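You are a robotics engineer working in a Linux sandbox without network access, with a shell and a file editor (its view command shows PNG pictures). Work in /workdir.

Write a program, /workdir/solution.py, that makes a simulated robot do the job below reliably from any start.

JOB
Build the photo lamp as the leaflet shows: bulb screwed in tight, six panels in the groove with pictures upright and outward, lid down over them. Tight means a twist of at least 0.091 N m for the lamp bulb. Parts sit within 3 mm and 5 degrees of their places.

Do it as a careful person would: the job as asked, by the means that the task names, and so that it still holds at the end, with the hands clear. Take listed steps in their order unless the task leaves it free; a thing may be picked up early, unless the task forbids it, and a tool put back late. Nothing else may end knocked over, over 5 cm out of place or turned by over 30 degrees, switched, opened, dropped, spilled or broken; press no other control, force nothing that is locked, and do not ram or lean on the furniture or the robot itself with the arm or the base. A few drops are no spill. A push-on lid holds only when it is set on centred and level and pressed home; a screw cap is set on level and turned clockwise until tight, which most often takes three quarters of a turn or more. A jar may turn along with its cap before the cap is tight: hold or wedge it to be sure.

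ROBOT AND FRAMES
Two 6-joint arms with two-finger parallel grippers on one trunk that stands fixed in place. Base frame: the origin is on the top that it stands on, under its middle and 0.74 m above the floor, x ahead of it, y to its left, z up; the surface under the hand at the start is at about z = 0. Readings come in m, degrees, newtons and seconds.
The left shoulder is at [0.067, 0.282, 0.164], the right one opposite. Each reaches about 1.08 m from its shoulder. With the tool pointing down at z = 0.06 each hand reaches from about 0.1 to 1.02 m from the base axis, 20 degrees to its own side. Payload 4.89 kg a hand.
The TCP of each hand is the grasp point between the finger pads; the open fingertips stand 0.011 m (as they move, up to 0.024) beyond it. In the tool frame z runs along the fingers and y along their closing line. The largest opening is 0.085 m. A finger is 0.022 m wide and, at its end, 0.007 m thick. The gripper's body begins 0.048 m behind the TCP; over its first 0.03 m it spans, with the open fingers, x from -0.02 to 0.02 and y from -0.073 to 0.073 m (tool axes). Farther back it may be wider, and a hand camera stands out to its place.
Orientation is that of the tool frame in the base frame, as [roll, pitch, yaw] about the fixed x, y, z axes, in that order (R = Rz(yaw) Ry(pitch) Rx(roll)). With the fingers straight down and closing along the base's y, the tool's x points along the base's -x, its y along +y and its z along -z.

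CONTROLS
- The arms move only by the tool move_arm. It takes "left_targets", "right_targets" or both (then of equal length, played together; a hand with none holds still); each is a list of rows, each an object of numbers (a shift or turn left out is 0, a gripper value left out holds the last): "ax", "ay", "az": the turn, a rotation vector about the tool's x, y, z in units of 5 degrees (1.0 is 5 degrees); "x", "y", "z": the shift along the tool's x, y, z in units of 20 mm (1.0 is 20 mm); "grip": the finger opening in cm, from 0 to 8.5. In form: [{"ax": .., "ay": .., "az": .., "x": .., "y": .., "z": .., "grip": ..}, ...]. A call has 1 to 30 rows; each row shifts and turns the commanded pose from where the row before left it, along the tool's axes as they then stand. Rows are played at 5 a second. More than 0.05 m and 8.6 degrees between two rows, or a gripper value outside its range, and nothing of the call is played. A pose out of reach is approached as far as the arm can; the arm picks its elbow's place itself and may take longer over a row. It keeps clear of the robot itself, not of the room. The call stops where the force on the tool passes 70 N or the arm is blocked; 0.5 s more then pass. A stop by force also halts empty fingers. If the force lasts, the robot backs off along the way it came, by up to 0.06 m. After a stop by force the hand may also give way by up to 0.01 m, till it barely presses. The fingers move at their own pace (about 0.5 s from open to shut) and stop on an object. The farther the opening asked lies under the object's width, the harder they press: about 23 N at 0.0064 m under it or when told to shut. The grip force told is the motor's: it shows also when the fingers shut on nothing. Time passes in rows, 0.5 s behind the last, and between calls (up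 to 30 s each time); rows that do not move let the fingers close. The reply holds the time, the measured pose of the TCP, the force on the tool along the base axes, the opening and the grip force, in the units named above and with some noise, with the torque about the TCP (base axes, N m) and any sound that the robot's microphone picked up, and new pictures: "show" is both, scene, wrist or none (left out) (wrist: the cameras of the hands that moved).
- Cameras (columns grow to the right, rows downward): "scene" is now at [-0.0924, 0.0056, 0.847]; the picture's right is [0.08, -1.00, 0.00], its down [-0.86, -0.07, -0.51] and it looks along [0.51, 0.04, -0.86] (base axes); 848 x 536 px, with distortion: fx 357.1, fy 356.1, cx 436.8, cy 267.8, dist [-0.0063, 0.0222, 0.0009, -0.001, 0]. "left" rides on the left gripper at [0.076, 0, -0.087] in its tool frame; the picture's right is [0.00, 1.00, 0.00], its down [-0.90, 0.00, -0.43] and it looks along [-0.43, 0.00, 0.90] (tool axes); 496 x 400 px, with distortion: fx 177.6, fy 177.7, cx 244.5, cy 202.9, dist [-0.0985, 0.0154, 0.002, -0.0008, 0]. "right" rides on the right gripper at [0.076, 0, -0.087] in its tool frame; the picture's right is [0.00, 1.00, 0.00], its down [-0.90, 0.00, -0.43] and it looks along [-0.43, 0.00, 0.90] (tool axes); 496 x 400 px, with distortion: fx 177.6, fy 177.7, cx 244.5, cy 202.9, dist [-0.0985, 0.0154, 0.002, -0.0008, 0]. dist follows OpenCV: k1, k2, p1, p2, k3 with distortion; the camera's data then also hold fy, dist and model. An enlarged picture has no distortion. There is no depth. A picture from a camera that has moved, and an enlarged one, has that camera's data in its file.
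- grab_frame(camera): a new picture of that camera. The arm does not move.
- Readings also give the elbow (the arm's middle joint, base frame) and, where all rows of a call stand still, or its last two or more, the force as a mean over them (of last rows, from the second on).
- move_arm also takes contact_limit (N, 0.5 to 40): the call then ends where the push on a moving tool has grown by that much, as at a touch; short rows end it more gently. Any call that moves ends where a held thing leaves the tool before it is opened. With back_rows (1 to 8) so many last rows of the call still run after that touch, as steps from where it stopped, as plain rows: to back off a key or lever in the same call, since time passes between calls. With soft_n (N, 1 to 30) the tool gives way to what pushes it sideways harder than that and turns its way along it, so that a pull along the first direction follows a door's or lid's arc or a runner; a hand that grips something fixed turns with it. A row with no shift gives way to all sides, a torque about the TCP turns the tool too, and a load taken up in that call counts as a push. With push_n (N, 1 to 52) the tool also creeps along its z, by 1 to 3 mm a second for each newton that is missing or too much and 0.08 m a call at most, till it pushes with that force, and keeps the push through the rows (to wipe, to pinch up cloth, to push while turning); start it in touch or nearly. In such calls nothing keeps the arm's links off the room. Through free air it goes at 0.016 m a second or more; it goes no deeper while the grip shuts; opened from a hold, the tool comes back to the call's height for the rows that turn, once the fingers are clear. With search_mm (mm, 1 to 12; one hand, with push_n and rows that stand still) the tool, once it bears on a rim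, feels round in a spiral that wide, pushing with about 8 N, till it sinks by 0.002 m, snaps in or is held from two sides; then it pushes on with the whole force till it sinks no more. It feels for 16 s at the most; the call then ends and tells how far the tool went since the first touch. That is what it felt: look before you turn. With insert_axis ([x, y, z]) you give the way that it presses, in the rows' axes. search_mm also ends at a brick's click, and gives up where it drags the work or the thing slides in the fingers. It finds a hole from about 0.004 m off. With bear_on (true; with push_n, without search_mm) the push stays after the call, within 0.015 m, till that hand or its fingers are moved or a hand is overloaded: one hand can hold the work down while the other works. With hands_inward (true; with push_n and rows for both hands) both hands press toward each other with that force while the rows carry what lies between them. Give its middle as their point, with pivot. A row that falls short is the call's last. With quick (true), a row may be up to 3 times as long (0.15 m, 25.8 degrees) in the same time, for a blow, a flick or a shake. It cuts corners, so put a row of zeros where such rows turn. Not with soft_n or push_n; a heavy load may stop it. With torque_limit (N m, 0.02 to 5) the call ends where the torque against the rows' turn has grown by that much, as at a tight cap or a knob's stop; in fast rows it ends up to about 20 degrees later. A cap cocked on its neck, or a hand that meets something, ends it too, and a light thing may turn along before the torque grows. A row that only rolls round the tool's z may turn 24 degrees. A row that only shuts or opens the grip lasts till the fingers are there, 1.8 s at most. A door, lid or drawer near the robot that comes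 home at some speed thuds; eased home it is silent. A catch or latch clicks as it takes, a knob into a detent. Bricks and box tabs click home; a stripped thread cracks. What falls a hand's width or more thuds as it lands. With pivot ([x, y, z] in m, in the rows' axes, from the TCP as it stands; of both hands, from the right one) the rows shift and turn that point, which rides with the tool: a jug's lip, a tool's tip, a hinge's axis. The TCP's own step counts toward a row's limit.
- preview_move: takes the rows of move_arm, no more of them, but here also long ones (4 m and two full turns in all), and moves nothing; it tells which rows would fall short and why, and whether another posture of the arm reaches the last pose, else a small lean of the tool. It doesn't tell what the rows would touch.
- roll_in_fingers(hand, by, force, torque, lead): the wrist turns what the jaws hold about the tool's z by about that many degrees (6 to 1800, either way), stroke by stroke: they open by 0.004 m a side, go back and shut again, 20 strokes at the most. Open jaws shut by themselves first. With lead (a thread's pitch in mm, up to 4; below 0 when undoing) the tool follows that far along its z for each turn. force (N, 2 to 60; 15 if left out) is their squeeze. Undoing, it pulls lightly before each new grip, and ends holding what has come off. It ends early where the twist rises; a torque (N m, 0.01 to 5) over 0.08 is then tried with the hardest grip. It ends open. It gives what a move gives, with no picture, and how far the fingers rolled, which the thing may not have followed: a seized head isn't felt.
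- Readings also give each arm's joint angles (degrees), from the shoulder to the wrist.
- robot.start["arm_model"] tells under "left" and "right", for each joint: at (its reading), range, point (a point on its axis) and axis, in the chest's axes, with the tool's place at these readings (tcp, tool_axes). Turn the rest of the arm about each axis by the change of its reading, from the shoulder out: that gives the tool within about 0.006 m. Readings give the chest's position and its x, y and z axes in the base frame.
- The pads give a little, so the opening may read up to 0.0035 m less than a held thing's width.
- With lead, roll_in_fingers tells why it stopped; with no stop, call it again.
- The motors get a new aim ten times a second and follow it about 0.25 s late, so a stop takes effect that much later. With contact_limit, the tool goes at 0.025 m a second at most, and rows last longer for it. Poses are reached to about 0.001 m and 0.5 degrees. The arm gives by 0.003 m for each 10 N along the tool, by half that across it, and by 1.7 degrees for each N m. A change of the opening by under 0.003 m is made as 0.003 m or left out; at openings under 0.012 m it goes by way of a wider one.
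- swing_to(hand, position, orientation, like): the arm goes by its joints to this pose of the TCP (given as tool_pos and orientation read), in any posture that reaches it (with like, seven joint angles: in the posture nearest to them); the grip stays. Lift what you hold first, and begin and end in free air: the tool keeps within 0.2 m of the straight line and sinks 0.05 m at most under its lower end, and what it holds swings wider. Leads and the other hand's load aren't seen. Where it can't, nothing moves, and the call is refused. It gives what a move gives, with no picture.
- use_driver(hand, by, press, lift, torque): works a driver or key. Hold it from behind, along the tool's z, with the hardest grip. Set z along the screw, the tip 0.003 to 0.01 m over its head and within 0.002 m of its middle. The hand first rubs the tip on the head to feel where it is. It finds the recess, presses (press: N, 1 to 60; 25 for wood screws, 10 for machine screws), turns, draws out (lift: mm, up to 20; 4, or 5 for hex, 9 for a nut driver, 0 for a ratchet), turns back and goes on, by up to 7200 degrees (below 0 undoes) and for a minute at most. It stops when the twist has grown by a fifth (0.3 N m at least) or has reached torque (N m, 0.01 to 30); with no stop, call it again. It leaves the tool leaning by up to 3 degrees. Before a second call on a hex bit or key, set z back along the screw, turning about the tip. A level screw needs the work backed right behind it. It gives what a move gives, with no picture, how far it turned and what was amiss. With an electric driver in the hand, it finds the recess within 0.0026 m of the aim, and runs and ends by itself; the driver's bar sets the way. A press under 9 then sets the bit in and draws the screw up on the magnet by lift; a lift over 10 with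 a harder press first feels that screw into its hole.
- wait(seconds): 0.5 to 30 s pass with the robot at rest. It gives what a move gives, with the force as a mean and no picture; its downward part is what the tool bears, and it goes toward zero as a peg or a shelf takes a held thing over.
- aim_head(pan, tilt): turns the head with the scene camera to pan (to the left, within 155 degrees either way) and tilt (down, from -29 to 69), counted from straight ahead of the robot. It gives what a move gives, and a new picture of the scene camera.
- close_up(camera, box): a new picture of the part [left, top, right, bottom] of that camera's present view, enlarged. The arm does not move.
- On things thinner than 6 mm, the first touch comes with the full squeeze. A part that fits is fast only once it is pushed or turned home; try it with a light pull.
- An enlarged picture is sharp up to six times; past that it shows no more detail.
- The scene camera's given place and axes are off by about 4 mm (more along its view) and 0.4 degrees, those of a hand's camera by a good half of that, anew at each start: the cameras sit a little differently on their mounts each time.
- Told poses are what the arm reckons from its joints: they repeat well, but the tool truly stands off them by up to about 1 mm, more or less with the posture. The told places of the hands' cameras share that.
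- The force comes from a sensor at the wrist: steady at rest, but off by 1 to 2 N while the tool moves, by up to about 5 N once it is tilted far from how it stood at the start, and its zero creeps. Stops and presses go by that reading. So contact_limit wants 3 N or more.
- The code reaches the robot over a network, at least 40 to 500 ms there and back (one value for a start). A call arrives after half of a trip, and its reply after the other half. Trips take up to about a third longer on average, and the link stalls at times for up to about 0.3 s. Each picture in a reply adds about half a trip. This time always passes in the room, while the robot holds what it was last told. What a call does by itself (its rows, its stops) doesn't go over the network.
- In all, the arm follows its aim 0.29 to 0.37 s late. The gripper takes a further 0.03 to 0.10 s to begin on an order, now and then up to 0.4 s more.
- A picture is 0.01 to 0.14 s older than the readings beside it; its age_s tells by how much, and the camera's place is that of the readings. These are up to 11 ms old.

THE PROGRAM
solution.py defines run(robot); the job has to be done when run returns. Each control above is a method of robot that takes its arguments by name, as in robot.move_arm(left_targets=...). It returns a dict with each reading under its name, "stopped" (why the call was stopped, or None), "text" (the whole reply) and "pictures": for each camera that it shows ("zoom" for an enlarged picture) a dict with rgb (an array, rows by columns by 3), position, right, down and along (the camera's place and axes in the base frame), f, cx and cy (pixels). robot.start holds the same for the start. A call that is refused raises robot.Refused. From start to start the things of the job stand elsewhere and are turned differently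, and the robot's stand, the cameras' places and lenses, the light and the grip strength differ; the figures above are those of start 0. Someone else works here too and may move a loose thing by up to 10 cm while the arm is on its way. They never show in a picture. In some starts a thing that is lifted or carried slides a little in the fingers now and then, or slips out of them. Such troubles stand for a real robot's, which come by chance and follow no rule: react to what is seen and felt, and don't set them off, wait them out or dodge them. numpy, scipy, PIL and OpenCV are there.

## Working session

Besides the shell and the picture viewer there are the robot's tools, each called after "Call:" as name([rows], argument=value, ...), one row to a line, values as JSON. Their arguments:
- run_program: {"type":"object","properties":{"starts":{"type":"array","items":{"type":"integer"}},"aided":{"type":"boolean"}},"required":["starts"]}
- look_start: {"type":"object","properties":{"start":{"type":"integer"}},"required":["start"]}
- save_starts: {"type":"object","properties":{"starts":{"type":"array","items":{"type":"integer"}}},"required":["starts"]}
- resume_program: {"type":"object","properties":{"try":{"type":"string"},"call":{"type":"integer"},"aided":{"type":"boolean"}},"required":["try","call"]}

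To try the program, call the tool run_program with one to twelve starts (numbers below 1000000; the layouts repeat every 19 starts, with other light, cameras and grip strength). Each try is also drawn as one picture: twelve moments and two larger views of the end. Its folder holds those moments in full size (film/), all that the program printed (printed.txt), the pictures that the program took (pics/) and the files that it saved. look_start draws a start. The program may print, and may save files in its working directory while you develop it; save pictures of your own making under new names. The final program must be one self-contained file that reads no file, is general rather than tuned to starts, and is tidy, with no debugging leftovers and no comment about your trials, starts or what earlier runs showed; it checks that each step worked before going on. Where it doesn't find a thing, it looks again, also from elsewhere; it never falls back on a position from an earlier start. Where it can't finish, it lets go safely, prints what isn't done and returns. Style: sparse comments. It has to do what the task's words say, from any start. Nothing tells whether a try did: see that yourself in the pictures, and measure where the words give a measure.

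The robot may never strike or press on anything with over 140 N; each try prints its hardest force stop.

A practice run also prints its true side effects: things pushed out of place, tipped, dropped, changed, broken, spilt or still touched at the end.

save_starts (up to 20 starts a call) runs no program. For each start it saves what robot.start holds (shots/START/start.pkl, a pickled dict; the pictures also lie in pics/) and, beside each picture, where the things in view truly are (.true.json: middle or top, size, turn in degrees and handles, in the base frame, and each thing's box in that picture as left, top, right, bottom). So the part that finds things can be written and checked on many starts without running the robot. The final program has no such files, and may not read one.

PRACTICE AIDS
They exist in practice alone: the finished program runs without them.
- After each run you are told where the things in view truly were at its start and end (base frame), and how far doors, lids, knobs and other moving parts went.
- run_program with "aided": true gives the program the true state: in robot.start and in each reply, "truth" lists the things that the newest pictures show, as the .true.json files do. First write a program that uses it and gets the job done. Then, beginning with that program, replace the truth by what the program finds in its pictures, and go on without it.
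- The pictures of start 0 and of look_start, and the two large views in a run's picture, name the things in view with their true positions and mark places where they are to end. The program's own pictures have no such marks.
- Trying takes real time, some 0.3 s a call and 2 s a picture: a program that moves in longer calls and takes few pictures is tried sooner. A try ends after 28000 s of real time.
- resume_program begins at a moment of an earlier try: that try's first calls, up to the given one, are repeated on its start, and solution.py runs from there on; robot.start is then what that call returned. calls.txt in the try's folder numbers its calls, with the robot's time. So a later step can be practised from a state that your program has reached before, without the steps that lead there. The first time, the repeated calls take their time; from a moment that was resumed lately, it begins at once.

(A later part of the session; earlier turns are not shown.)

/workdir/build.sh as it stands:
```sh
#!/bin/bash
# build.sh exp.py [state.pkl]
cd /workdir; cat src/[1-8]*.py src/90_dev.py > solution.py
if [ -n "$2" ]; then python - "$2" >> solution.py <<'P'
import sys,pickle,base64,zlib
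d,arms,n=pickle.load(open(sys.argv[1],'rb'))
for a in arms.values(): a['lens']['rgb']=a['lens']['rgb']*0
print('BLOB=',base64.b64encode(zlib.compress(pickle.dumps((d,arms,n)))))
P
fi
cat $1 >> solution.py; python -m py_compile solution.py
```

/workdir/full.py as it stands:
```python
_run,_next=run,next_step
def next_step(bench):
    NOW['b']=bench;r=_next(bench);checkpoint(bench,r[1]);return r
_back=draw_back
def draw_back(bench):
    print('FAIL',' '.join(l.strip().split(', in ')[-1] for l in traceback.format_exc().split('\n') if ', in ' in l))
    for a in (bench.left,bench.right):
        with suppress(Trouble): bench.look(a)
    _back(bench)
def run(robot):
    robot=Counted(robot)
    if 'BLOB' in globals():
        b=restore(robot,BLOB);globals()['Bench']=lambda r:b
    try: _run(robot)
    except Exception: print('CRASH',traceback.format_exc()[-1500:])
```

```bash
cd /workdir && cat src/70_lid.py src/80_run.py src/90_dev.py dev.py fal.py exp.py sum.sh lg.sh
```

```text
# ---------------------------------------------------------------- the lid

# Tool poses in the lid's axes, the upright ones first.
LID_GRASPS = [downward(0.0215 * Z, yaw) @ pose(R=turn(tilt * Y)) @ pose(-(0.016 + 0.0001 * abs(tilt)) * Z)
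              for tilt in (0, 10, -10, 18, -18, 26, -26, 34, -34) for yaw in range(0, 360, 30)]
LID_OPENING = 0.05
PANEL_TOP, LID_DEPTH = GROOVE_Z + PANEL[2], 0.008


def lid_seats(bench, arm, G):
    """The lid's places on top of the panels that the arm reaches with this grasp."""
    seats = [bench.base @ flat(0, 0, yaw, PANEL_TOP) for yaw in range(0, 360, 60)]
    return [T for T in seats if bench.fits(arm, [shifted(T @ G, z * Z) for z in (-0.01, 0.04)], 0.008)]


def plan_lid(bench):
    for arm in (bench.right, bench.left):
        for G in LID_GRASPS:
            if bench.fits(arm, [shifted(bench.lid @ G, z * Z) for z in (0, 0.06, 0.12)]) and lid_seats(bench, arm, G):
                return arm, G
    raise Trouble("the lid is out of reach")


def pick_lid(bench):
    arm, G = plan_lid(bench)
    views = []
    for height in (0.12, 0.06):
        bench.go(arm, shifted(bench.lid @ G, height * Z), LID_OPENING)
        views.append(bench.look(arm, lid_hull(bench.lid)))
        T, fit = fit_lid(views, bench.lid, reaches=(20, 10, 4, 2))
        print("lid", fit.x, fit.share, T[:3, 3], T[:3, 2])
        if fit.good[-1].sum() < 0.55 * fit.seen[-1].sum():
            bench.lid = None
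            raise Trouble("the lid has moved")
        bench.lid = T
    grasp = bench.lid @ G
    arm.move(backed(grasp, 0.03))
    if arm.feel(grasp) and gap(arm.tool, grasp)[0] > 0.004:
        raise Trouble("something is in the way of the fingers at the lid")
    arm.close_on("lid", bench.lid, 2 * KNOB_R)
    bench.lid = None
    arm.play(route(arm.aim, shifted(arm.aim, 0.03 * Z), step=0.01) + route(shifted(arm.aim, 0.03 * Z), shifted(arm.aim, 0.13 * Z), step=0.02))
    see_held_lid(bench, arm)
    return arm


def see_held_lid(bench, arm):
    view = bench.look(arm, lid_hull(arm.thing), past=("load", "panels", "bulb"))
    fits = [fit_lid([view], T, (0.002, 0.002, 0.002, 2, 2, 2), (20, 10, 4, 2)) for T in arm.slides()]
    T, fit = max(fits, key=lambda result: result[1].count)
    print("held lid", (inv(arm.thing) @ T)[:3, 3] * 1000, turn_of((inv(arm.thing) @ T)[:3, :3]), fit.share, fit.count)
    if fit.share > 0.55:
        arm.held = inv(arm.tool) @ T


def seat_lid(bench, arm, leans):
    """Lowers the lid over the panels; tells whether it went down."""
    normals = np.array([groove(bench.base, face)[:3, 1] for face in range(6)])
    shifts = grid(steps(0.002, 0.0002), steps(0.002, 0.0002), [0.0])
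    shift = shifts[((shifts @ normals.T - leans) ** 4).sum(1).argmin()]
    seat = min(lid_seats(bench, arm, inv(arm.held)), key=lambda T: gap(T, arm.aim @ arm.held)[1])

    def tool_for(height, offset=np.zeros(3)):
        return shifted(seat, offset + height * Z) @ inv(arm.held)

    def depth():
        return PANEL_TOP - arm.thing[2, 3]

    bench.go(arm, tool_for(0.035))
    for offset in [shift, *(shift + 0.0015 * normals[[0, 2, 4]])]:
        see_held_lid(bench, arm)
        if not any(arm.feel(tool_for(height, offset), 5.0, step) for height, step in ((0.008, 0.003), (0.003, 0.002), (-0.013, 0.001))):
            break
        print("lid depth", depth() * 1000, (inv(seat) @ arm.thing)[:2, 3] * 1000)
        if depth() > LID_DEPTH - 0.0025:
            arm.settle(tool_for(0.002 - LID_DEPTH), 0.001)
            arm.feel(shifted(arm.tool, -0.008 * Z), 12.0, 0.001)
            print("pressed", depth() * 1000, (inv(seat) @ arm.thing)[:2, 3] * 1000)
            bench.lid = arm.thing
            arm.let_go(LID_OPENING)
            arm.move(backed(arm.aim, 0.05), step=0.01)
            return True
        arm.move(tool_for(0.02), step=0.005)
    arm.move(tool_for(0.04), step=0.005)
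    return False


def check_lid(bench, arm):
    """Looks whether the lid lies level, centred and fully down."""
    seat = same_way(bench.base @ pose((PANEL_TOP - LID_DEPTH) * Z), bench.lid, 60)
    T, fit = fit_lid([bench.look(arm, lid_hull(seat), past=("panels", "bulb"))], bench.lid, reaches=(20, 10, 4, 2))
    print("LID CHECK", (inv(seat) @ T)[:3, 3] * 1000, turn_of((inv(seat) @ T)[:3, :3]), fit.share)
    bench.lid = T
    if fit.share < 0.55 or gap(seat, T)[0] > 0.003 or gap(seat, T)[1] > 3:
        raise Trouble("the lid does not sit right")


def fit_the_lid(bench):
    arm = bench.carrier()
    if arm is None and (bench.lid is None or bench.lid[2, 3] < PANEL_TOP / 2):
        bench.lid = bench.search(bench.right, "lid", find_lid)
        leans = right_the_panels(bench, plan_lid(bench)[0])
        arm = pick_lid(bench)
    else:
        arm = arm or pick_lid(bench)
        leans = right_the_panels(bench, bench.other(arm))
    if not seat_lid(bench, arm, leans):
        raise Trouble("the lid does not go down over the panels")
    check_lid(bench, arm)
    bench.closed = True


# ---------------------------------------------------------------- the job

def get_ready(bench):
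    bench.survey()
    for arm in (bench.right, bench.left):
        bench.calibrate(arm)


def next_step(bench):
    """The first step of the leaflet that is still open, and what it is about."""
    if not bench.left.calibrated:
        return get_ready, "finding the parts"
    if not bench.tight:
        return fit_the_bulb, "the bulb"
    if len(bench.filled) < 6:
        return fit_a_panel, f"panel {len(bench.filled) + 1} of 6"
    return fit_the_lid, "the lid"


def draw_back(bench):
    """Takes low hands up and away from whatever went wrong."""
    for arm in (bench.left, bench.right):
        with suppress(Trouble):
            arm.rebase()
            if arm.load is None and arm.width < 0.035:
                arm.grip(arm.width + 0.013)
            if arm.aim[2, 3] < 0.19:
                arm.move(shifted(arm.aim, 0.06 * Z) if arm.load else backed(arm.aim, 0.06), step=0.012)
            elif arm.load is None and arm.aim[2, 2] > -0.9:
                arm.move(backed(arm.aim, 0.06), step=0.012)


def set_down(bench, arm):
    """Lowers what the hand holds onto a clear part of the bench and lets go."""
    obstacles = bench.obstacles(arm, bench.berth(bench.other(arm)))
    spots = grid(np.arange(0.15, 0.46, 0.03), steps(0.45, 0.03), [0.0], [0.0])
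    for spot in spots[np.argsort(-np.minimum(distances(obstacles, spots), 0.15), kind="stable")]:
        T = downward(spot[:3] + 0.16 * Z, heading(-arm.aim[:3, 0]))
        if bench.fits(arm, [T, shifted(T, -0.12 * Z)]):
            bench.go(arm, T)
            arm.feel(shifted(T, -0.135 * Z), 4.0)
            arm.let_go(min(arm.width + 0.013, 0.085))
            return arm.move(backed(arm.aim, 0.08))


def run(robot):
    bench = Bench(robot)
    setbacks = Counter()
    while not bench.closed:
        step, name = next_step(bench)
        try:
            step(bench)
        except Trouble as trouble:
            print(f"Trouble with {name}: {trouble}")
            draw_back(bench)
            setbacks[name] += 1
            if setbacks[name] == 6 or 'can be brought' in str(trouble):
                print(f"Not done: {name}, and all that follows it in the leaflet.")
                break
    for arm in sorted((bench.left, bench.right), key=lambda arm: arm.aim[2, 3]):
        with suppress(Trouble):
            if arm.load:
                set_down(bench, arm)
            bench.park(arm)
    if bench.closed:
        print("The lamp is built.")

import pickle, builtins, os, traceback
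LOG=[];CALLS=[0];NOW={}
def print(*a):
    with open('out.txt','a') as f: builtins.print(*a,file=f)
np.set_printoptions(precision=4,suppress=True,linewidth=200,legacy='1.25')
def show(arm,tag=''):
    L=arm.readings;h=arm.name
    extra=[l[:150] for l in L['text'].split('\n') if l and not l.startswith(('left_','right_','time','chest','head pan','stops so','truth','left joints allow','right joints allow','stopped'))]
    print('  #%d'%CALLS[0],tag,h[0],'t',L['time'],L[h+'_tool_pos'],'err',np.round((arm.tool-arm.aim)[:3,3]*1000,1),np.round(turn_of(arm.tool[:3,:3]@arm.aim[:3,:3].T),1),'F',L[h+'_wrist_force'],'T',L[h+'_ft_torque'][2],'w',L[h+'_grip_width'],L[h+'_gripper_force'],(L['stopped'] or '')[:150],extra or '')
_follow,_look,_grip=Arm.follow,Bench.look,Arm.grip
def follow(self,*a,**k):
    try: return _follow(self,*a,**k)
    finally: show(self,'go')
def grip(self,*a,**k):
    r=_grip(self,*a,**k);show(self,'grip');return r
def look(self,arm,*a,**k):
    v=_look(self,arm,*a,**k)
    d=dict(v.__dict__);d['rgb']=v.rgb.astype(np.uint8);d['hand']=arm.name;d['mount']=arm.mount.copy();d['width']=arm.width;d['held']=arm.held if arm.load else None;d['tool']=arm.tool
    d['state']={k:(list(x) if isinstance(x,list) else x) for k,x in self.__dict__.items() if k not in('left','right')}
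    print('  look',len(LOG),arm.name);LOG.append(1)
    with open('views.pkl','ab') as f: pickle.dump(d,f)
    return v
Arm.follow,Bench.look,Arm.grip=follow,look,grip
class Counted:
    def __init__(s,r): s.r=r;s.start=r.start;s.Refused=r.Refused
    def __getattr__(s,n):
        f=getattr(s.r,n)
        def g(*a,**k):
            CALLS[0]+=1;return f(*a,**k)
        return g
def checkpoint(bench,tag=''):
    d={k:v for k,v in bench.__dict__.items() if k not in('left','right')}
    arms={a.name:{k:v for k,v in a.__dict__.items() if k not in('robot','readings')} for a in (bench.left,bench.right)}
    pickle.dump((d,arms,CALLS[0]),open(f'state{CALLS[0]}.pkl','wb'));print('CHECKPOINT',CALLS[0],tag)
def restore(robot,blob):
    import base64,zlib
    d,arms,n=pickle.loads(zlib.decompress(base64.b64decode(blob)));CALLS[0]=n
    b=Bench.__new__(Bench);b.__dict__.update(d);readings=dict(robot.start)
    for n,x in arms.items():
        a=Arm.__new__(Arm);a.__dict__.update(x);a.robot=robot;a.readings=readings;setattr(b,n,a)
    return b
import pickle,glob,sys
for f in sorted(glob.glob('/workdir/src/[1-8]*.py')): exec(compile(open(f).read(),f,'exec'))
np.set_printoptions(precision=4,suppress=True,linewidth=200,legacy='1.25')
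def load(run,start='*'):
    d=glob.glob(f'/workdir/runs/{int(run):03d}_start{start}')[0]
    out=[]
    with open(d+'/views.pkl','rb') as f:
        while True:
            try: s=pickle.load(f)
            except EOFError: break
            v=View.__new__(View);v.own=[];v.__dict__.update(s);v.rgb=v.rgb.astype(np.float32);out.append(v)
    return out
def draw(v,pts=(),scale=2,hid=False,gain=1):
    im=cv2.resize(np.clip(v.rgb*gain,0,255).astype(np.uint8),None,fx=scale,fy=scale,interpolation=cv2.INTER_CUBIC)
    if hid:
        m=cv2.resize(v.cover(v.own+v.hidden),None,fx=scale,fy=scale,interpolation=cv2.INTER_NEAREST)>0
        im[m]=im[m]*0.7+np.array([0,0,70])
    for P,col in pts:
        if len(P):
          for u in (v.pixels(np.asarray(P)[:,:3])+.5)*scale-.5: cv2.circle(im,(int(np.clip(u[0],-9e3,9e3)*16),int(np.clip(u[1],-9e3,9e3)*16)),20,col,-1,cv2.LINE_AA,4)
    return im
def fitpts(f,E,i=0):
    return [(E[f.good[i]],(0,255,0)),(E[f.seen[i]&~f.good[i]],(255,0,0))]
def sheet(ims,cols,out='/workdir/m1.png'):
    w=max(i.shape[1] for i in ims);h=max(i.shape[0] for i in ims)
    W=np.zeros((h*((len(ims)+cols-1)//cols),w*cols,3),np.uint8)
    for k,i in enumerate(ims): W[(k//cols)*h:(k//cols)*h+i.shape[0],(k%cols)*w:(k%cols)*w+i.shape[1]]=i
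    cv2.imwrite(out,W[...,::-1])
def plot(x,y,marks=(),top=.08,w=1200,h=120):
    im=np.full((h,w,3),255,np.uint8);u=(x-x[0])/(x[-1]-x[0])*(w-1);v=h-1-np.clip(y/top,0,1)*(h-2)
    cv2.polylines(im,[np.c_[u,v].astype(np.int32)],False,(0,0,0))
    for m in marks: cv2.circle(im,(int(u[m]),int(v[m])),4,(255,0,0),-1)
    return im
from dev import *
def cases(run=26):
    for d in sorted(glob.glob(f'runs/{run:03d}_start*')):
        s=int(d.split('start')[1]);V=load(run,s)
        with open(d+'/truths.pkl','rb') as f:
            while True:
                try: n,i0,k,face,place,new=pickle.load(f)
                except EOFError: break
                yield s,n,k,face,place,new,V[i0:i0+3],(V[i0+3:i0+6] if new else [])
if __name__=='__main__':
    ims=[]
    for s,n,k,face,place,new,A,B in cases():
        print(s,n,k,[(x['centre'],x['yaw'],x['tilt']) for x in new])
        v=B[0] if B else A[0];im=cv2.resize(draw(v,scale=1),(372,296));cv2.putText(im,f'{s}/{n}',(5,20),0,.7,(255,255,0),2);ims.append(im)
    sheet(ims,5)
def run(robot):
    robot=Counted(robot);b=Bench(robot)
    rng=np.random.default_rng(int(abs(robot.start['left_tool_pos'][0])*1e4))
    try:
        b.survey();b.calibrate(b.left);arm=b.left
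        fallen=[]
        for n in range(5):
            face = next(face for face in (b.switch + np.array([3, 2, 4, 1, 5, 0])) % 6 if face not in b.filled)
            arm,k,G=plan_panel(b,face)
            if n in (1,3):
                try: fit_a_panel(b)
                except Trouble as t: print('Trouble',t);draw_back(b)
                continue
            hover_over_board(b, arm, shifted(holder(np.eye(4), k) @ G, 0.068 * Z), PANEL_OPENING)
            T = holder(b.board, k);arm.settle(shifted(T @ G, 0.06 * Z))
            if arm.feel(T @ G): draw_back(b);b.waiting.remove(k);continue
            arm.grip(0);b.waiting.remove(k)
            up=shifted(arm.aim,.123*Z);aside=shifted(up, -0.027 * np.sign(HOLDERS[k][0] + 0.001) * b.board[:3, 0]);over=groove(b.base,face)@pose(OVER*Z)@G
            legs=[route(arm.aim,up,step=.02),route(up,aside,step=.015),arm.way([aside,over]),route(over,shifted(over,-.1*Z),step=.006)]
            leg=rng.choice([0,1,2,2,2,3]);poses=sum(legs[:leg],[]);i=len(poses)+rng.integers(len(legs[leg])//2 if leg==0 else 0,len(legs[leg]));poses=(poses+legs[leg]+[legs[leg][-1]]*3)[:i+3]
            if i>20: arm.play(poses[:15]);poses=poses[15:];i-=15
            rows=rows_of(arm.aim,poses);rows[i]['grip']=.8;arm.send(rows);arm.aim=arm.tool
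            arm.move(shifted(arm.aim,.1*Z));place=arm.aim[:3,3]*[1,1,0];i0=len(LOG);tr=[]
            for sw in (0,120,120):
                b.go(arm,b.stand(arm,place,[0,0,-.3],sw),.085);b.look(arm,place+corners([-.2,-.2,0],[.2,.2,0]))
            t=robot.grab_frame(camera='left')['truth'];t=t['things'] if isinstance(t,dict) else t
            std=[apply(T,.045*Z) for T in b.panels()]+fallen
            new=[x for x in t if x['name']=='photo panel' and min([np.linalg.norm(np.array(x['centre'])-p) for p in std]+[1])>.01]
            print('FALLEN',n,'leg',leg,'k',k,'face',face,'views',i0,place,[(x['centre'],x['yaw'],x['tilt'],x['foot_top_z']) for x in new])
            if new:
                c=np.array(new[0]['centre']);fallen.append(c)
                for sw in (0,-120,-120):
                    b.go(arm,b.stand(arm,c*[1,1,0],[.04,0,-.19],sw));b.look(arm,c+corners([-.07]*3,[.07]*3))
            pickle.dump((n,i0,k,face,place,new),open('truths.pkl','ab'))
    except Exception: print('CRASH',traceback.format_exc()[-1500:])
#!/bin/bash
# sum.sh run [starts] : troubles and key events
r=$(printf %03d $1); shift
for d in $( [ $# -gt 0 ] && for s in "$@"; do echo runs/${r}_start$s; done || ls -d runs/${r}_*); do echo "== $d"
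awk '/^  #/{n=$1} /^(Trouble|CRASH|Not done|The lamp|REGRIP|BULB|LID CHECK|stands|FALLEN)/{print n,$0} /^FAIL/{sub(/FAIL run /,"");print "   in",$0}' $d/out.txt | sed 's/  */ /g; s/\([0-9]\.[0-9][0-9][0-9]\)[0-9]*/\1/g' | cut -c1-170 | uniq -f1 -c | sed 's/^ *1 //; s/^ *//' | head -${N:-22}; done
#!/bin/bash
# lg.sh run start from to : log between call numbers
awk -v a=$3 -v b=$4 '/^  #/{n=substr($1,2)+0} n>=a&&n<=b' /workdir/runs/$(printf %03d $1)_start$2/out.txt | grep -v "^  look" | sed 's/stopped in row \([0-9]*\) ([a-z]* hand): the force on the tool changed.*/TOUCH\1/; s/stopped in row \([0-9]*\) ([a-z]* hand): /STOP\1 /; s/  */ /g; s/\[ /[/g; s/ \]/]/g; s/, /,/g; s/ t [0-9.]* / /; s/\([0-9]\.[0-9]\{4\}\)[0-9]*/\1/g' | cut -c1-${5:-190}
```

View /workdir/m1.png

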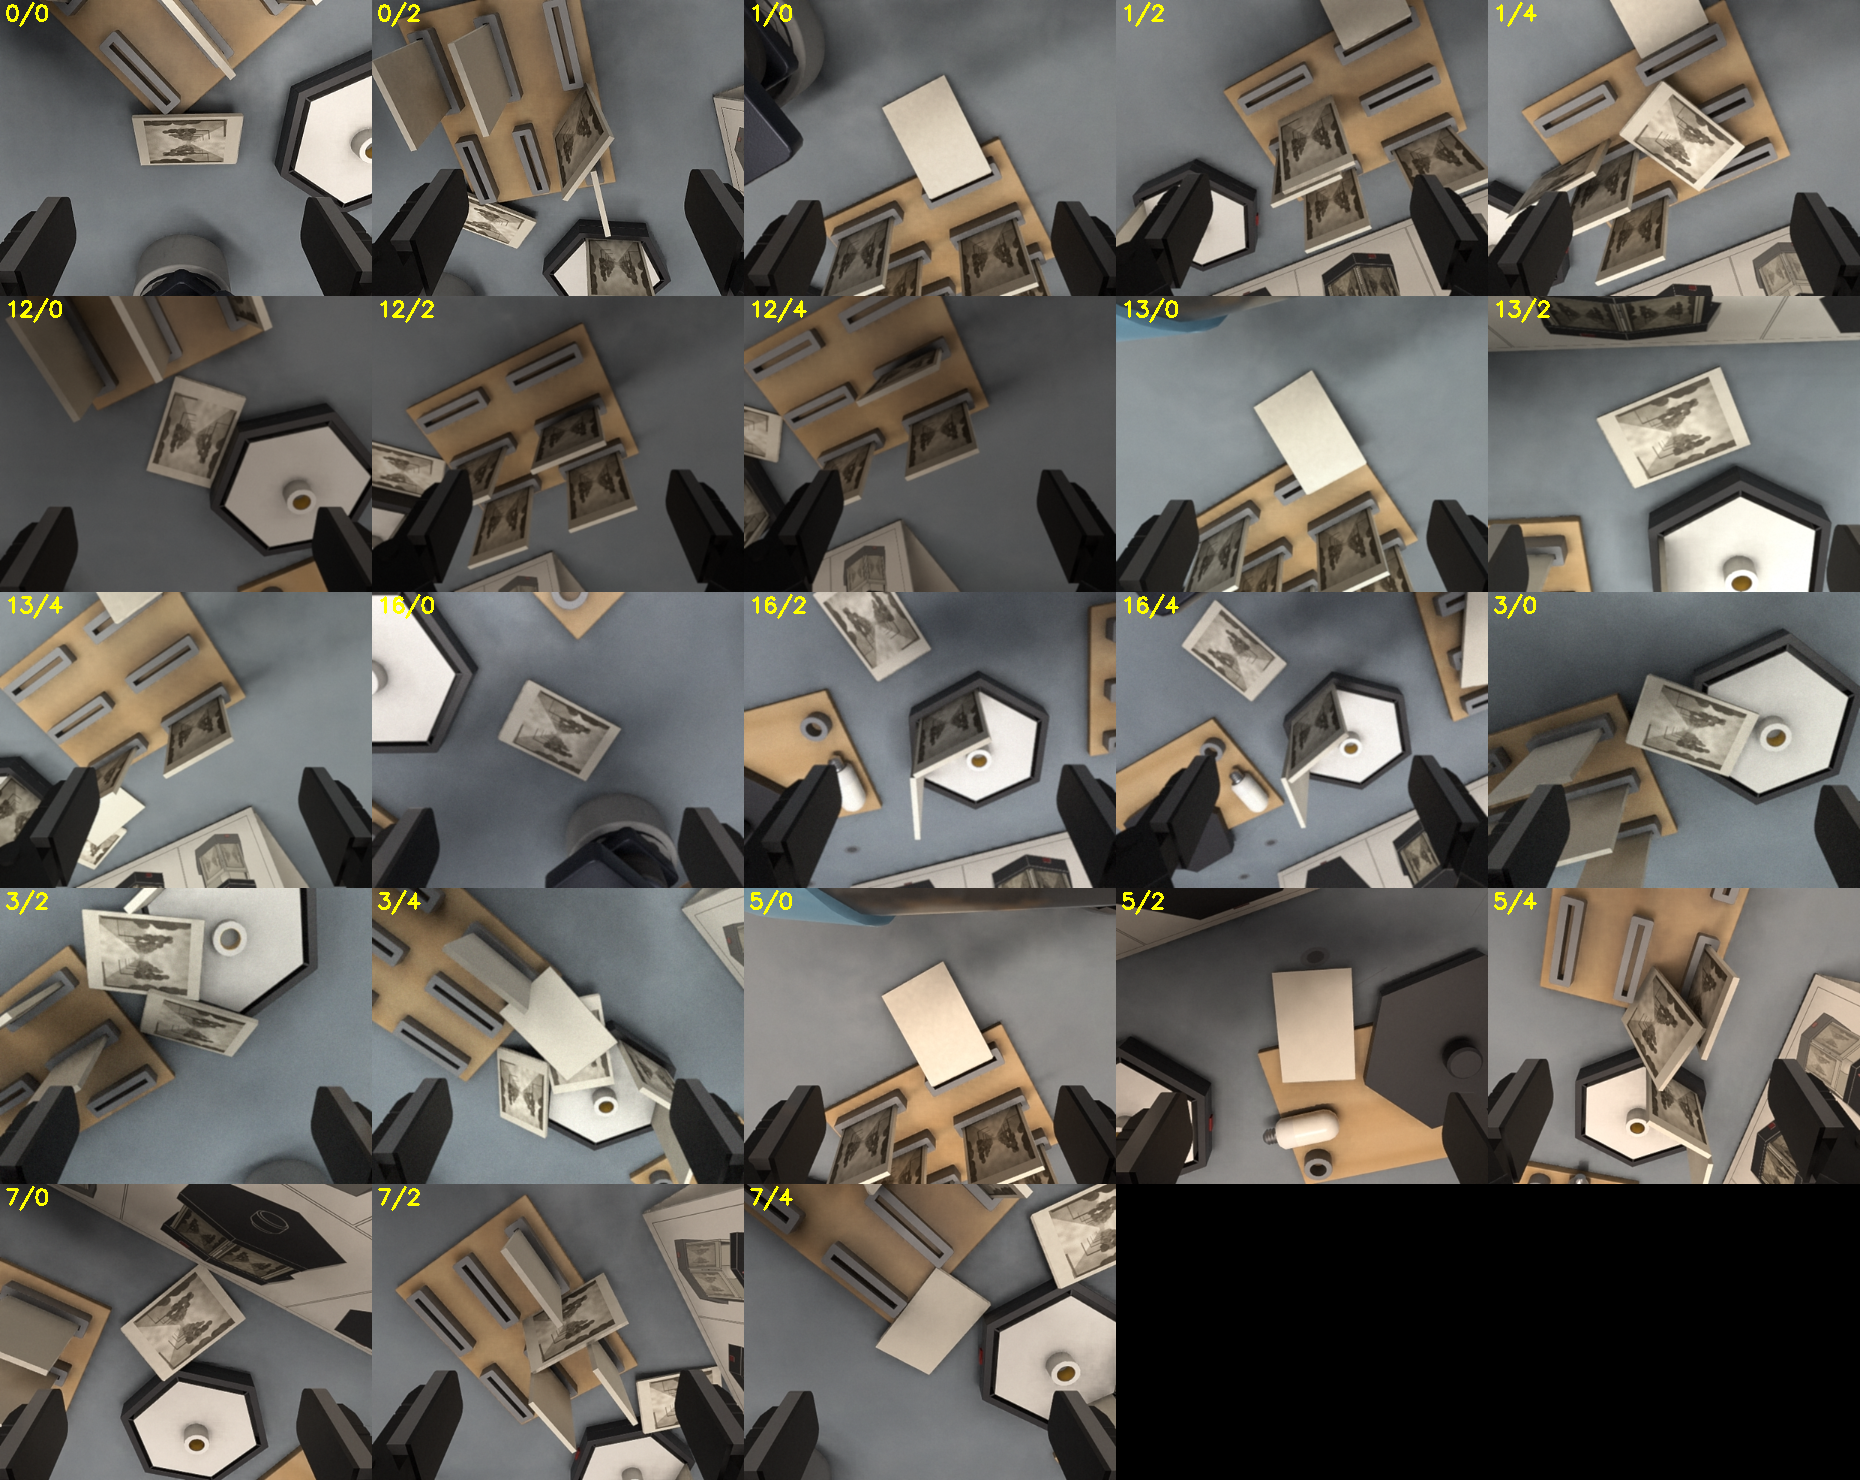

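```bash
cd /workdir && ./build.sh full.py
```

```text
(no output)
```

Call:
run_program(starts=[19,20,22,24,26,31,32,14,15,35,36,37])

```text
start 19: the program ran to its end; ended at 626 s after 340 calls; force stops 0; side effects: none; picture: runs/027_start19/film.png
truly, at the start (base frame, m): photo lamp base middle [0.227, 0.008, 0.02], turned -19.0 degrees; photo panel middle [0.142, 0.278, 0.054], turned -92.0 degrees; photo panel middle [0.195, 0.276, 0.054], turned -92.0 degrees; photo panel middle [0.252, 0.274, 0.054], turned -92.0 degrees; photo panel middle [0.138, 0.178, 0.054], turned -92.0 degrees; photo panel middle [0.19, 0.176, 0.054], turned -92.0 degrees; photo panel middle [0.248, 0.174, 0.054], turned -92.0 degrees; photo lamp lid middle [0.153, -0.249, 0.026], turned -4.0 degrees; lamp bulb middle [0.142, -0.13, 0.043], turned -89.0 degrees; photo lamp leaflet middle [0.489, -0.005, 0.133], turned -83.0 degrees; panel board middle [0.193, 0.226, 0.012], turned -92.0 degrees; lid board middle [0.188, -0.224, 0.012], turned -89.0 degrees
truly, at the end (base frame, m): photo lamp base middle [0.225, 0.008, 0.02], turned -20.0 degrees; photo panel middle [0.206, -0.045, 0.057], turned -20.0 degrees; photo panel middle [0.17, -0.003, 0.057], turned -80.0 degrees; photo panel middle [0.189, 0.051, 0.057], turned -141.0 degrees; photo panel middle [0.244, 0.06, 0.057], turned 160.0 degrees; photo panel middle [0.28, 0.017, 0.057], turned 100.0 degrees; photo panel middle [0.261, -0.035, 0.057], turned 40.0 degrees; photo lamp lid middle [0.225, 0.008, 0.111], turned -20.0 degrees; lamp bulb middle [0.225, 0.008, 0.06], turned 135.0 degrees

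start 20: the program ran to its end; ended at 715 s after 347 calls; force stops 0; side effects: none; picture: runs/027_start20/film.png
truly, at the start (base frame, m): photo lamp base middle [0.271, -0.186, 0.02], turned 146.0 degrees; photo panel middle [0.189, 0.077, 0.054], turned -92.0 degrees; photo panel middle [0.242, 0.075, 0.054], turned -92.0 degrees; photo panel middle [0.299, 0.073, 0.054], turned -92.0 degrees; photo panel middle [0.186, -0.023, 0.054], turned -92.0 degrees; photo panel middle [0.238, -0.025, 0.054], turned -92.0 degrees; photo panel middle [0.295, -0.027, 0.054], turned -92.0 degrees; photo lamp lid middle [0.229, -0.521, 0.026], turned -73.0 degrees; photo lamp leaflet middle [0.495, -0.088, 0.133], turned -92.0 degrees; panel board middle [0.24, 0.025, 0.012], turned -92.0 degrees; lid board middle [0.222, -0.423, 0.012], turned -92.0 degrees
truly, at the end (base frame, m): photo lamp base middle [0.272, -0.187, 0.02], turned 138.0 degrees; photo panel middle [0.235, -0.229, 0.057], turned -42.0 degrees; photo panel middle [0.289, -0.24, 0.057], turned 18.0 degrees; photo panel middle [0.327, -0.198, 0.057], turned 78.0 degrees; photo panel middle [0.217, -0.175, 0.057], turned -102.0 degrees; photo panel middle [0.254, -0.134, 0.057], turned -162.0 degrees; photo panel middle [0.309, -0.145, 0.057], turned 138.0 degrees; photo lamp lid middle [0.272, -0.186, 0.111], turned -102.0 degrees; photo lamp leaflet middle [0.495, -0.088, 0.133], turned -92.0 degrees

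start 22: the program ran to its end; ended at 637 s after 334 calls; force stops 0; side effects: none; picture: runs/027_start22/film.png
truly, at the start (base frame, m): photo lamp base middle [0.299, -0.077, 0.02], turned -79.0 degrees; photo panel middle [0.217, 0.176, 0.054], turned -87.0 degrees; photo panel middle [0.27, 0.18, 0.054], turned -87.0 degrees; photo panel middle [0.327, 0.183, 0.054], turned -87.0 degrees; photo panel middle [0.223, 0.076, 0.054], turned -87.0 degrees; photo panel middle [0.276, 0.08, 0.054], turned -87.0 degrees; photo panel middle [0.333, 0.083, 0.054], turned -87.0 degrees; photo lamp lid middle [0.322, -0.426, 0.026], turned 25.0 degrees; lamp bulb middle [0.34, -0.248, 0.022], turned -125.0 degrees; photo lamp leaflet middle [0.559, -0.203, 0.133], turned -90.0 degrees; panel board middle [0.273, 0.13, 0.012], turned -87.0 degrees; lid board middle [0.3, -0.325, 0.012], turned -93.0 degrees
truly, at the end (base frame, m): photo lamp base middle [0.296, -0.075, 0.02], turned -82.0 degrees; photo panel middle [0.352, -0.067, 0.057], turned 98.0 degrees; photo panel middle [0.317, -0.023, 0.057], turned 158.0 degrees; photo panel middle [0.261, -0.031, 0.057], turned -142.0 degrees; photo panel middle [0.331, -0.119, 0.057], turned 38.0 degrees; photo panel middle [0.276, -0.127, 0.057], turned -22.0 degrees; photo panel middle [0.241, -0.083, 0.057], turned -82.0 degrees; photo lamp lid middle [0.297, -0.075, 0.111], turned 38.0 degrees; lamp bulb middle [0.296, -0.075, 0.06], turned 120.0 degrees; photo lamp leaflet middle [0.559, -0.203, 0.133], turned -90.0 degrees

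start 24: the program ran to its end; ended at 684 s after 345 calls; force stops 0; side effects: none; picture: runs/027_start24/film.png
truly, at the start (base frame, m): photo lamp base middle [0.284, -0.032, 0.02], turned -21.0 degrees; photo panel middle [0.187, 0.225, 0.054], turned -90.0 degrees; photo panel middle [0.24, 0.225, 0.054], turned -90.0 degrees; photo panel middle [0.297, 0.225, 0.054], turned -90.0 degrees; photo panel middle [0.187, 0.125, 0.054], turned -90.0 degrees; photo panel middle [0.24, 0.125, 0.054], turned -90.0 degrees; photo panel middle [0.297, 0.125, 0.054], turned -90.0 degrees; photo lamp lid middle [0.283, -0.308, 0.026], turned -21.0 degrees; lamp bulb middle [0.222, -0.172, 0.022], turned -7.0 degrees; photo lamp leaflet middle [0.508, -0.052, 0.133], turned -87.0 degrees; folded cleaning cloth middle [0.89, 0.36, 0.13], turned 180.0 degrees; panel board middle [0.24, 0.175, 0.012], turned -90.0 degrees
truly, at the end (base frame, m): photo lamp base middle [0.283, -0.032, 0.02], turned -24.0 degrees; photo panel middle [0.306, 0.02, 0.057], turned 156.0 degrees; photo panel middle [0.251, 0.014, 0.057], turned -144.0 degrees; photo panel middle [0.228, -0.038, 0.057], turned -84.0 degrees; photo panel middle [0.34, -0.025, 0.057], turned 96.0 degrees; photo panel middle [0.317, -0.076, 0.057], turned 36.0 degrees; photo panel middle [0.261, -0.083, 0.057], turned -24.0 degrees; photo lamp lid middle [0.285, -0.031, 0.111], turned -23.0 degrees; lamp bulb middle [0.283, -0.032, 0.06], turned -41.0 degrees; photo lamp leaflet middle [0.508, -0.052, 0.133], turned -87.0 degrees

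start 26: the program ran to its end; ended at 666 s after 331 calls; force stops 0; side effects: none; picture: runs/027_start26/film.png
truly, at the start (base frame, m): photo lamp base middle [0.302, -0.086, 0.02], turned -134.0 degrees; photo panel middle [0.234, 0.18, 0.054], turned -87.0 degrees; photo panel middle [0.287, 0.183, 0.054], turned -87.0 degrees; photo panel middle [0.344, 0.186, 0.054], turned -87.0 degrees; photo panel middle [0.24, 0.08, 0.054], turned -87.0 degrees; photo panel middle [0.293, 0.083, 0.054], turned -87.0 degrees; photo panel middle [0.35, 0.086, 0.054], turned -87.0 degrees; photo lamp lid middle [0.324, -0.369, 0.026], turned 85.0 degrees; lamp bulb middle [0.342, -0.225, 0.022], turned 140.0 degrees; photo lamp leaflet middle [0.539, -0.033, 0.133], turned -88.0 degrees; folded cleaning cloth middle [0.94, 0.31, 0.13], turned 180.0 degrees
truly, at the end (base frame, m): photo lamp base middle [0.297, -0.081, 0.02], turned -135.0 degrees; photo panel middle [0.336, -0.12, 0.057], turned 45.0 degrees; photo panel middle [0.312, -0.027, 0.057], turned 165.0 degrees; photo panel middle [0.283, -0.135, 0.057], turned -15.0 degrees; photo panel middle [0.243, -0.095, 0.057], turned -75.0 degrees; photo panel middle [0.257, -0.042, 0.057], turned -135.0 degrees; photo lamp lid middle [0.298, -0.081, 0.111], turned 105.0 degrees; lamp bulb middle [0.297, -0.081, 0.06], turned 97.0 degrees; photo lamp leaflet middle [0.539, -0.033, 0.133], turned -88.0 degrees

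start 31: the program ran to its end; ended at 604 s after 346 calls; force stops 0; side effects: none; picture: runs/027_start31/film.png
truly, at the start (base frame, m): photo lamp base middle [0.318, -0.009, 0.02], turned -17.0 degrees; photo panel middle [0.24, 0.277, 0.054], turned -94.0 degrees; photo panel middle [0.293, 0.273, 0.054], turned -94.0 degrees; photo panel middle [0.35, 0.269, 0.054], turned -94.0 degrees; photo panel middle [0.233, 0.177, 0.054], turned -94.0 degrees; photo panel middle [0.286, 0.173, 0.054], turned -94.0 degrees; photo panel middle [0.343, 0.169, 0.054], turned -94.0 degrees; photo lamp lid middle [0.345, -0.327, 0.024], turned 83.0 degrees; lamp bulb middle [0.297, -0.212, 0.022], turned -64.0 degrees; photo lamp leaflet middle [0.551, -0.058, 0.133], turned -91.0 degrees; panel board middle [0.289, 0.223, 0.012], turned -94.0 degrees; lid board middle [0.29, -0.22, 0.012], turned -90.0 degrees
truly, at the end (base frame, m): photo lamp base middle [0.319, -0.007, 0.02], turned -18.0 degrees; photo panel middle [0.335, 0.046, 0.057], turned 162.0 degrees; photo panel middle [0.281, 0.034, 0.057], turned -138.0 degrees; photo panel middle [0.264, -0.019, 0.057], turned -78.0 degrees; photo panel middle [0.374, 0.004, 0.057], turned 102.0 degrees; photo panel middle [0.356, -0.049, 0.057], turned 42.0 degrees; photo panel middle [0.302, -0.06, 0.057], turned -18.0 degrees; photo lamp lid middle [0.319, -0.007, 0.111], turned 102.0 degrees; photo lamp leaflet middle [0.551, -0.058, 0.133], turned -91.0 degrees

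start 32: the program ran to its end; ended at 545 s after 311 calls; force stops 0; side effects: none; picture: runs/027_start32/film.png
truly, at the start (base frame, m): photo lamp base middle [0.326, -0.045, 0.02], turned 3.0 degrees; photo panel middle [0.219, 0.213, 0.054], turned -86.0 degrees; photo panel middle [0.272, 0.217, 0.054], turned -86.0 degrees; photo panel middle [0.329, 0.22, 0.054], turned -86.0 degrees; photo panel middle [0.225, 0.113, 0.054], turned -86.0 degrees; photo panel middle [0.278, 0.117, 0.054], turned -86.0 degrees; photo panel middle [0.335, 0.12, 0.054], turned -86.0 degrees; photo lamp lid middle [0.306, -0.343, 0.026], turned -162.0 degrees; lamp bulb middle [0.277, -0.243, 0.022], turned -65.0 degrees; photo lamp leaflet middle [0.583, 0.005, 0.133], turned -88.0 degrees; folded cleaning cloth middle [0.94, 0.36, 0.13], turned 180.0 degrees; lid board middle [0.28, -0.278, 0.012], turned -77.0 degrees
truly, at the end (base frame, m): photo lamp base middle [0.326, -0.045, 0.02], turned 0.0 degrees; photo panel middle [0.277, -0.017, 0.057], turned -120.0 degrees; photo panel middle [0.277, -0.073, 0.057], turned -60.0 degrees; photo panel middle [0.375, -0.072, 0.057], turned 60.0 degrees; photo panel middle [0.327, -0.101, 0.057], turned 0.0 degrees; photo lamp lid middle [0.327, -0.045, 0.111], turned -180.0 degrees

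start 14: the program ran to its end; ended at 666 s after 326 calls; force stops 0; side effects: none; picture: runs/027_start14/film.png
truly, at the start (base frame, m): photo lamp base middle [0.254, -0.124, 0.02], turned 167.0 degrees; photo panel middle [0.174, 0.128, 0.054], turned -91.0 degrees; photo panel middle [0.227, 0.127, 0.054], turned -91.0 degrees; photo panel middle [0.284, 0.127, 0.054], turned -91.0 degrees; photo panel middle [0.173, 0.028, 0.054], turned -91.0 degrees; photo panel middle [0.226, 0.027, 0.054], turned -91.0 degrees; photo panel middle [0.283, 0.027, 0.054], turned -91.0 degrees; photo lamp lid middle [0.246, -0.471, 0.026], turned -22.0 degrees; lamp bulb middle [0.271, -0.266, 0.022], turned 129.0 degrees; photo lamp leaflet middle [0.521, -0.166, 0.133], turned -97.0 degrees; folded cleaning cloth middle [0.89, 0.26, 0.13], turned 180.0 degrees
truly, at the end (base frame, m): photo lamp base middle [0.255, -0.12, 0.02], turned 170.0 degrees; photo panel middle [0.245, -0.175, 0.057], turned -10.0 degrees; photo panel middle [0.297, -0.156, 0.057], turned 50.0 degrees; photo panel middle [0.308, -0.1, 0.057], turned 110.0 degrees; photo panel middle [0.202, -0.139, 0.057], turned -70.0 degrees; photo panel middle [0.212, -0.083, 0.057], turned -130.0 degrees; photo panel middle [0.266, -0.064, 0.057], turned 170.0 degrees; photo lamp lid middle [0.256, -0.119, 0.111], turned -11.0 degrees; lamp bulb middle [0.255, -0.12, 0.06], turned 99.0 degrees; photo lamp leaflet middle [0.521, -0.166, 0.133], turned -97.0 degrees

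start 15: the program ran to its end; ended at 682 s after 348 calls; force stops 0; side effects: none; picture: runs/027_start15/film.png
truly, at the start (base frame, m): photo lamp base middle [0.274, -0.098, 0.02], turned -81.0 degrees; photo panel middle [0.233, 0.167, 0.054], turned -81.0 degrees; photo panel middle [0.285, 0.176, 0.054], turned -81.0 degrees; photo panel middle [0.342, 0.185, 0.054], turned -81.0 degrees; photo panel middle [0.249, 0.068, 0.054], turned -81.0 degrees; photo panel middle [0.301, 0.077, 0.054], turned -81.0 degrees; photo panel middle [0.358, 0.086, 0.054], turned -81.0 degrees; photo lamp lid middle [0.308, -0.405, 0.026], turned 175.0 degrees; lamp bulb middle [0.309, -0.262, 0.022], turned -117.0 degrees; photo lamp leaflet middle [0.576, -0.033, 0.133], turned -77.0 degrees; panel board middle [0.293, 0.126, 0.012], turned -81.0 degrees; folded cleaning cloth middle [0.94, 0.31, 0.13], turned 180.0 degrees
truly, at the end (base frame, m): photo lamp base middle [0.275, -0.098, 0.02], turned -82.0 degrees; photo panel middle [0.331, -0.091, 0.057], turned 98.0 degrees; photo panel middle [0.295, -0.046, 0.057], turned 158.0 degrees; photo panel middle [0.239, -0.055, 0.057], turned -142.0 degrees; photo panel middle [0.31, -0.142, 0.057], turned 38.0 degrees; photo panel middle [0.254, -0.15, 0.057], turned -22.0 degrees; photo panel middle [0.22, -0.107, 0.057], turned -82.0 degrees; photo lamp lid middle [0.275, -0.098, 0.111], turned 158.0 degrees; photo lamp leaflet middle [0.576, -0.033, 0.133], turned -77.0 degrees

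start 35: the program ran to its end; ended at 751 s after 407 calls; force stops 0; side effects: none; picture: runs/027_start35/film.png
truly, at the start (base frame, m): photo lamp base middle [0.258, 0.019, 0.02], turned 165.0 degrees; photo panel middle [0.188, 0.286, 0.054], turned -94.0 degrees; photo panel middle [0.241, 0.282, 0.054], turned -94.0 degrees; photo panel middle [0.298, 0.278, 0.054], turned -94.0 degrees; photo panel middle [0.181, 0.186, 0.054], turned -94.0 degrees; photo panel middle [0.233, 0.182, 0.054], turned -94.0 degrees; photo panel middle [0.29, 0.178, 0.054], turned -94.0 degrees; photo lamp lid middle [0.285, -0.257, 0.026], turned 98.0 degrees; lamp bulb middle [0.262, -0.123, 0.022], turned -91.0 degrees; photo lamp leaflet middle [0.514, 0.02, 0.133], turned -85.0 degrees; folded cleaning cloth middle [0.89, 0.41, 0.13], turned 180.0 degrees
truly, at the end (base frame, m): photo lamp base middle [0.251, 0.018, 0.02], turned 160.0 degrees; photo panel middle [0.196, 0.007, 0.057], turned -80.0 degrees; photo panel middle [0.214, 0.06, 0.057], turned -140.0 degrees; photo panel middle [0.232, -0.035, 0.057], turned -20.0 degrees; photo panel middle [0.288, -0.025, 0.057], turned 40.0 degrees; photo panel middle [0.306, 0.028, 0.057], turned 100.0 degrees; photo lamp lid middle [0.252, 0.018, 0.111], turned 100.0 degrees; lamp bulb middle [0.251, 0.018, 0.06], turned 126.0 degrees; photo lamp leaflet middle [0.514, 0.02, 0.133], turned -85.0 degrees

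start 36: the program ran to its end; ended at 615 s after 345 calls; force stops 0; side effects: none; picture: runs/027_start36/film.png
truly, at the start (base frame, m): photo lamp base middle [0.285, -0.041, 0.02], turned 108.0 degrees; photo panel middle [0.188, 0.218, 0.054], turned -88.0 degrees; photo panel middle [0.24, 0.22, 0.054], turned -88.0 degrees; photo panel middle [0.297, 0.222, 0.054], turned -88.0 degrees; photo panel middle [0.191, 0.118, 0.054], turned -88.0 degrees; photo panel middle [0.244, 0.12, 0.054], turned -88.0 degrees; photo panel middle [0.301, 0.122, 0.054], turned -88.0 degrees; photo lamp lid middle [0.22, -0.346, 0.026], turned -23.0 degrees; lamp bulb middle [0.296, -0.221, 0.022], turned -82.0 degrees; photo lamp leaflet middle [0.508, -0.108, 0.133], turned -85.0 degrees; folded cleaning cloth middle [0.89, 0.36, 0.13], turned 180.0 degrees; lid board middle [0.259, -0.267, 0.012], turned -89.0 degrees; panel board middle [0.242, 0.17, 0.012], turned -88.0 degrees
truly, at the end (base frame, m): photo lamp base middle [0.285, -0.039, 0.02], turned 100.0 degrees; photo panel middle [0.23, -0.049, 0.057], turned -80.0 degrees; photo panel middle [0.265, -0.091, 0.057], turned -20.0 degrees; photo panel middle [0.321, -0.081, 0.057], turned 40.0 degrees; photo panel middle [0.249, 0.004, 0.057], turned -140.0 degrees; photo panel middle [0.34, -0.029, 0.057], turned 100.0 degrees; photo lamp lid middle [0.286, -0.038, 0.111], turned -20.0 degrees; photo lamp leaflet middle [0.508, -0.108, 0.133], turned -85.0 degrees

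start 37: the program ran to its end; ended at 710 s after 382 calls; force stops 0; side effects: none; picture: runs/027_start37/film.png
truly, at the start (base frame, m): photo lamp base middle [0.327, -0.053, 0.02], turned -177.0 degrees; photo panel middle [0.228, 0.22, 0.054], turned -81.0 degrees; photo panel middle [0.28, 0.229, 0.054], turned -81.0 degrees; photo panel middle [0.337, 0.238, 0.054], turned -81.0 degrees; photo panel middle [0.244, 0.122, 0.054], turned -81.0 degrees; photo panel middle [0.296, 0.13, 0.054], turned -81.0 degrees; photo panel middle [0.353, 0.139, 0.054], turned -81.0 degrees; photo lamp lid middle [0.229, -0.353, 0.025], turned -112.0 degrees; lamp bulb middle [0.325, -0.185, 0.022], turned 174.0 degrees; photo lamp leaflet middle [0.545, -0.046, 0.133], turned -87.0 degrees; folded cleaning cloth middle [0.94, 0.36, 0.13], turned 180.0 degrees; lid board middle [0.284, -0.277, 0.012], turned -85.0 degrees
truly, at the end (base frame, m): photo lamp base middle [0.331, -0.051, 0.02], turned 163.0 degrees; photo panel middle [0.315, -0.105, 0.057], turned -17.0 degrees; photo panel middle [0.369, -0.092, 0.057], turned 43.0 degrees; photo panel middle [0.385, -0.038, 0.057], turned 103.0 degrees; photo panel middle [0.276, -0.064, 0.057], turned -77.0 degrees; photo panel middle [0.293, -0.01, 0.057], turned -137.0 degrees; photo panel middle [0.347, 0.003, 0.057], turned 163.0 degrees; photo lamp lid middle [0.331, -0.051, 0.111], turned -137.0 degrees; lamp bulb middle [0.331, -0.051, 0.06], turned 115.0 degrees; photo lamp leaflet middle [0.545, -0.046, 0.133], turned -87.0 degrees
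```

```bash
cd /workdir; ./sum.sh 27; cp -r src src_v2
```

```text
== runs/027_start14
#33 BULB right neck 14.999
#323 LID CHECK [0.802 0.379 1.390] [ 0.115 0.163 -0.313] 0.960
#326 The lamp is built.
== runs/027_start15
#33 BULB right neck 0.0
#345 LID CHECK [-0.126 0.149 1.081] [-0.013 0.012 -0.137] 0.942
#348 The lamp is built.
== runs/027_start19
#33 BULB right dome 0.0
#337 LID CHECK [-0.353 0.102 1.339] [-0.248 -0.020 0.412] 0.828
#340 The lamp is built.
== runs/027_start20
#33 BULB right dome 24.999
#344 LID CHECK [-0.079 0.454 0.643] [0.163 0.221 0.123 ] 0.820
#347 The lamp is built.
== runs/027_start22
#33 BULB right neck 0.0
#127 REGRIP
#132 stands -0.273 [ 0.27 -0.331 -4.804]
#331 LID CHECK [-0.623 0.056 2.068] [ 0.173 0.296 -0.258 ] 0.669
#334 The lamp is built.
== runs/027_start24
#33 BULB right neck 0.0
#45 Trouble with the bulb: something is in the way of the fingers at the bulb
in fit_the_bulb pick_bulb
#51 BULB right ends 0.0
#342 LID CHECK [0.764 0.785 1.289] [0.225 0.026 0.213] 0.951
#345 The lamp is built.
== runs/027_start26
#33 BULB right neck 0.0
#147 REGRIP
#152 stands 41.843 [0.636 0.110 3.746]
#184 REGRIP
#187 stands 6.723 [-0.737 0.607 6.558]
#328 LID CHECK [ 0.236 -0.661 0.973] [-0.042 -0.205 -0.552] 0.714
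#331 The lamp is built.
== runs/027_start31
#33 BULB right neck 0.0
#134 REGRIP
#137 stands 6.714 [-0.565 0.822 6.880]
#204 REGRIP
#209 stands 13.653 [-0.183 1.227 2.786]
#343 LID CHECK [ 0.244 -0.596 1.229] [ 0.130 0.017 -0.194] 0.764
#346 The lamp is built.
== runs/027_start32
#33 BULB right neck 0.0
#308 LID CHECK [ 0.041 -0.207 1.088] [ 0.024 -0.356 -0.041 ] 0.679
#311 The lamp is built.
== runs/027_start35
#33 BULB right neck 0.0
#135 REGRIP
#138 stands 6.791 [-0.354 0.248 7.123]
#170 REGRIP
#174 stands 8.827 [-0.173 -0.050 9.201]
#185 Trouble with panel 2 of 6: a panel does not enter the groove
in fit_a_panel seat_panel
#195 REGRIP
#200 stands -0.301 [-0.020 0.587 0.172]
#404 LID CHECK [0.315 0.205 1.060] [ 0.362 -0.248 0.127] 0.830
#407 The lamp is built.
== runs/027_start36
#33 BULB right neck 0.0
#342 LID CHECK [-0.145 0.629 1.149] [-0.248 -0.131 -0.061] 0.980
#345 The lamp is built.
== runs/027_start37
#33 BULB right neck 0.0
#142 REGRIP
#146 stands 5.382 [-0.067 0.320 6.094]
#178 REGRIP
#181 stands 6.457 [-0.295 -0.523 7.128]
#330 Trouble with the lid: the right arm fell short of its aim
in fit_the_lid pick_lid feel follow follow
#379 LID CHECK [ 0.010 -0.074 1.683] [ 0.074 -0.080 -0.137] 0.979
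#382 The lamp is built.
```

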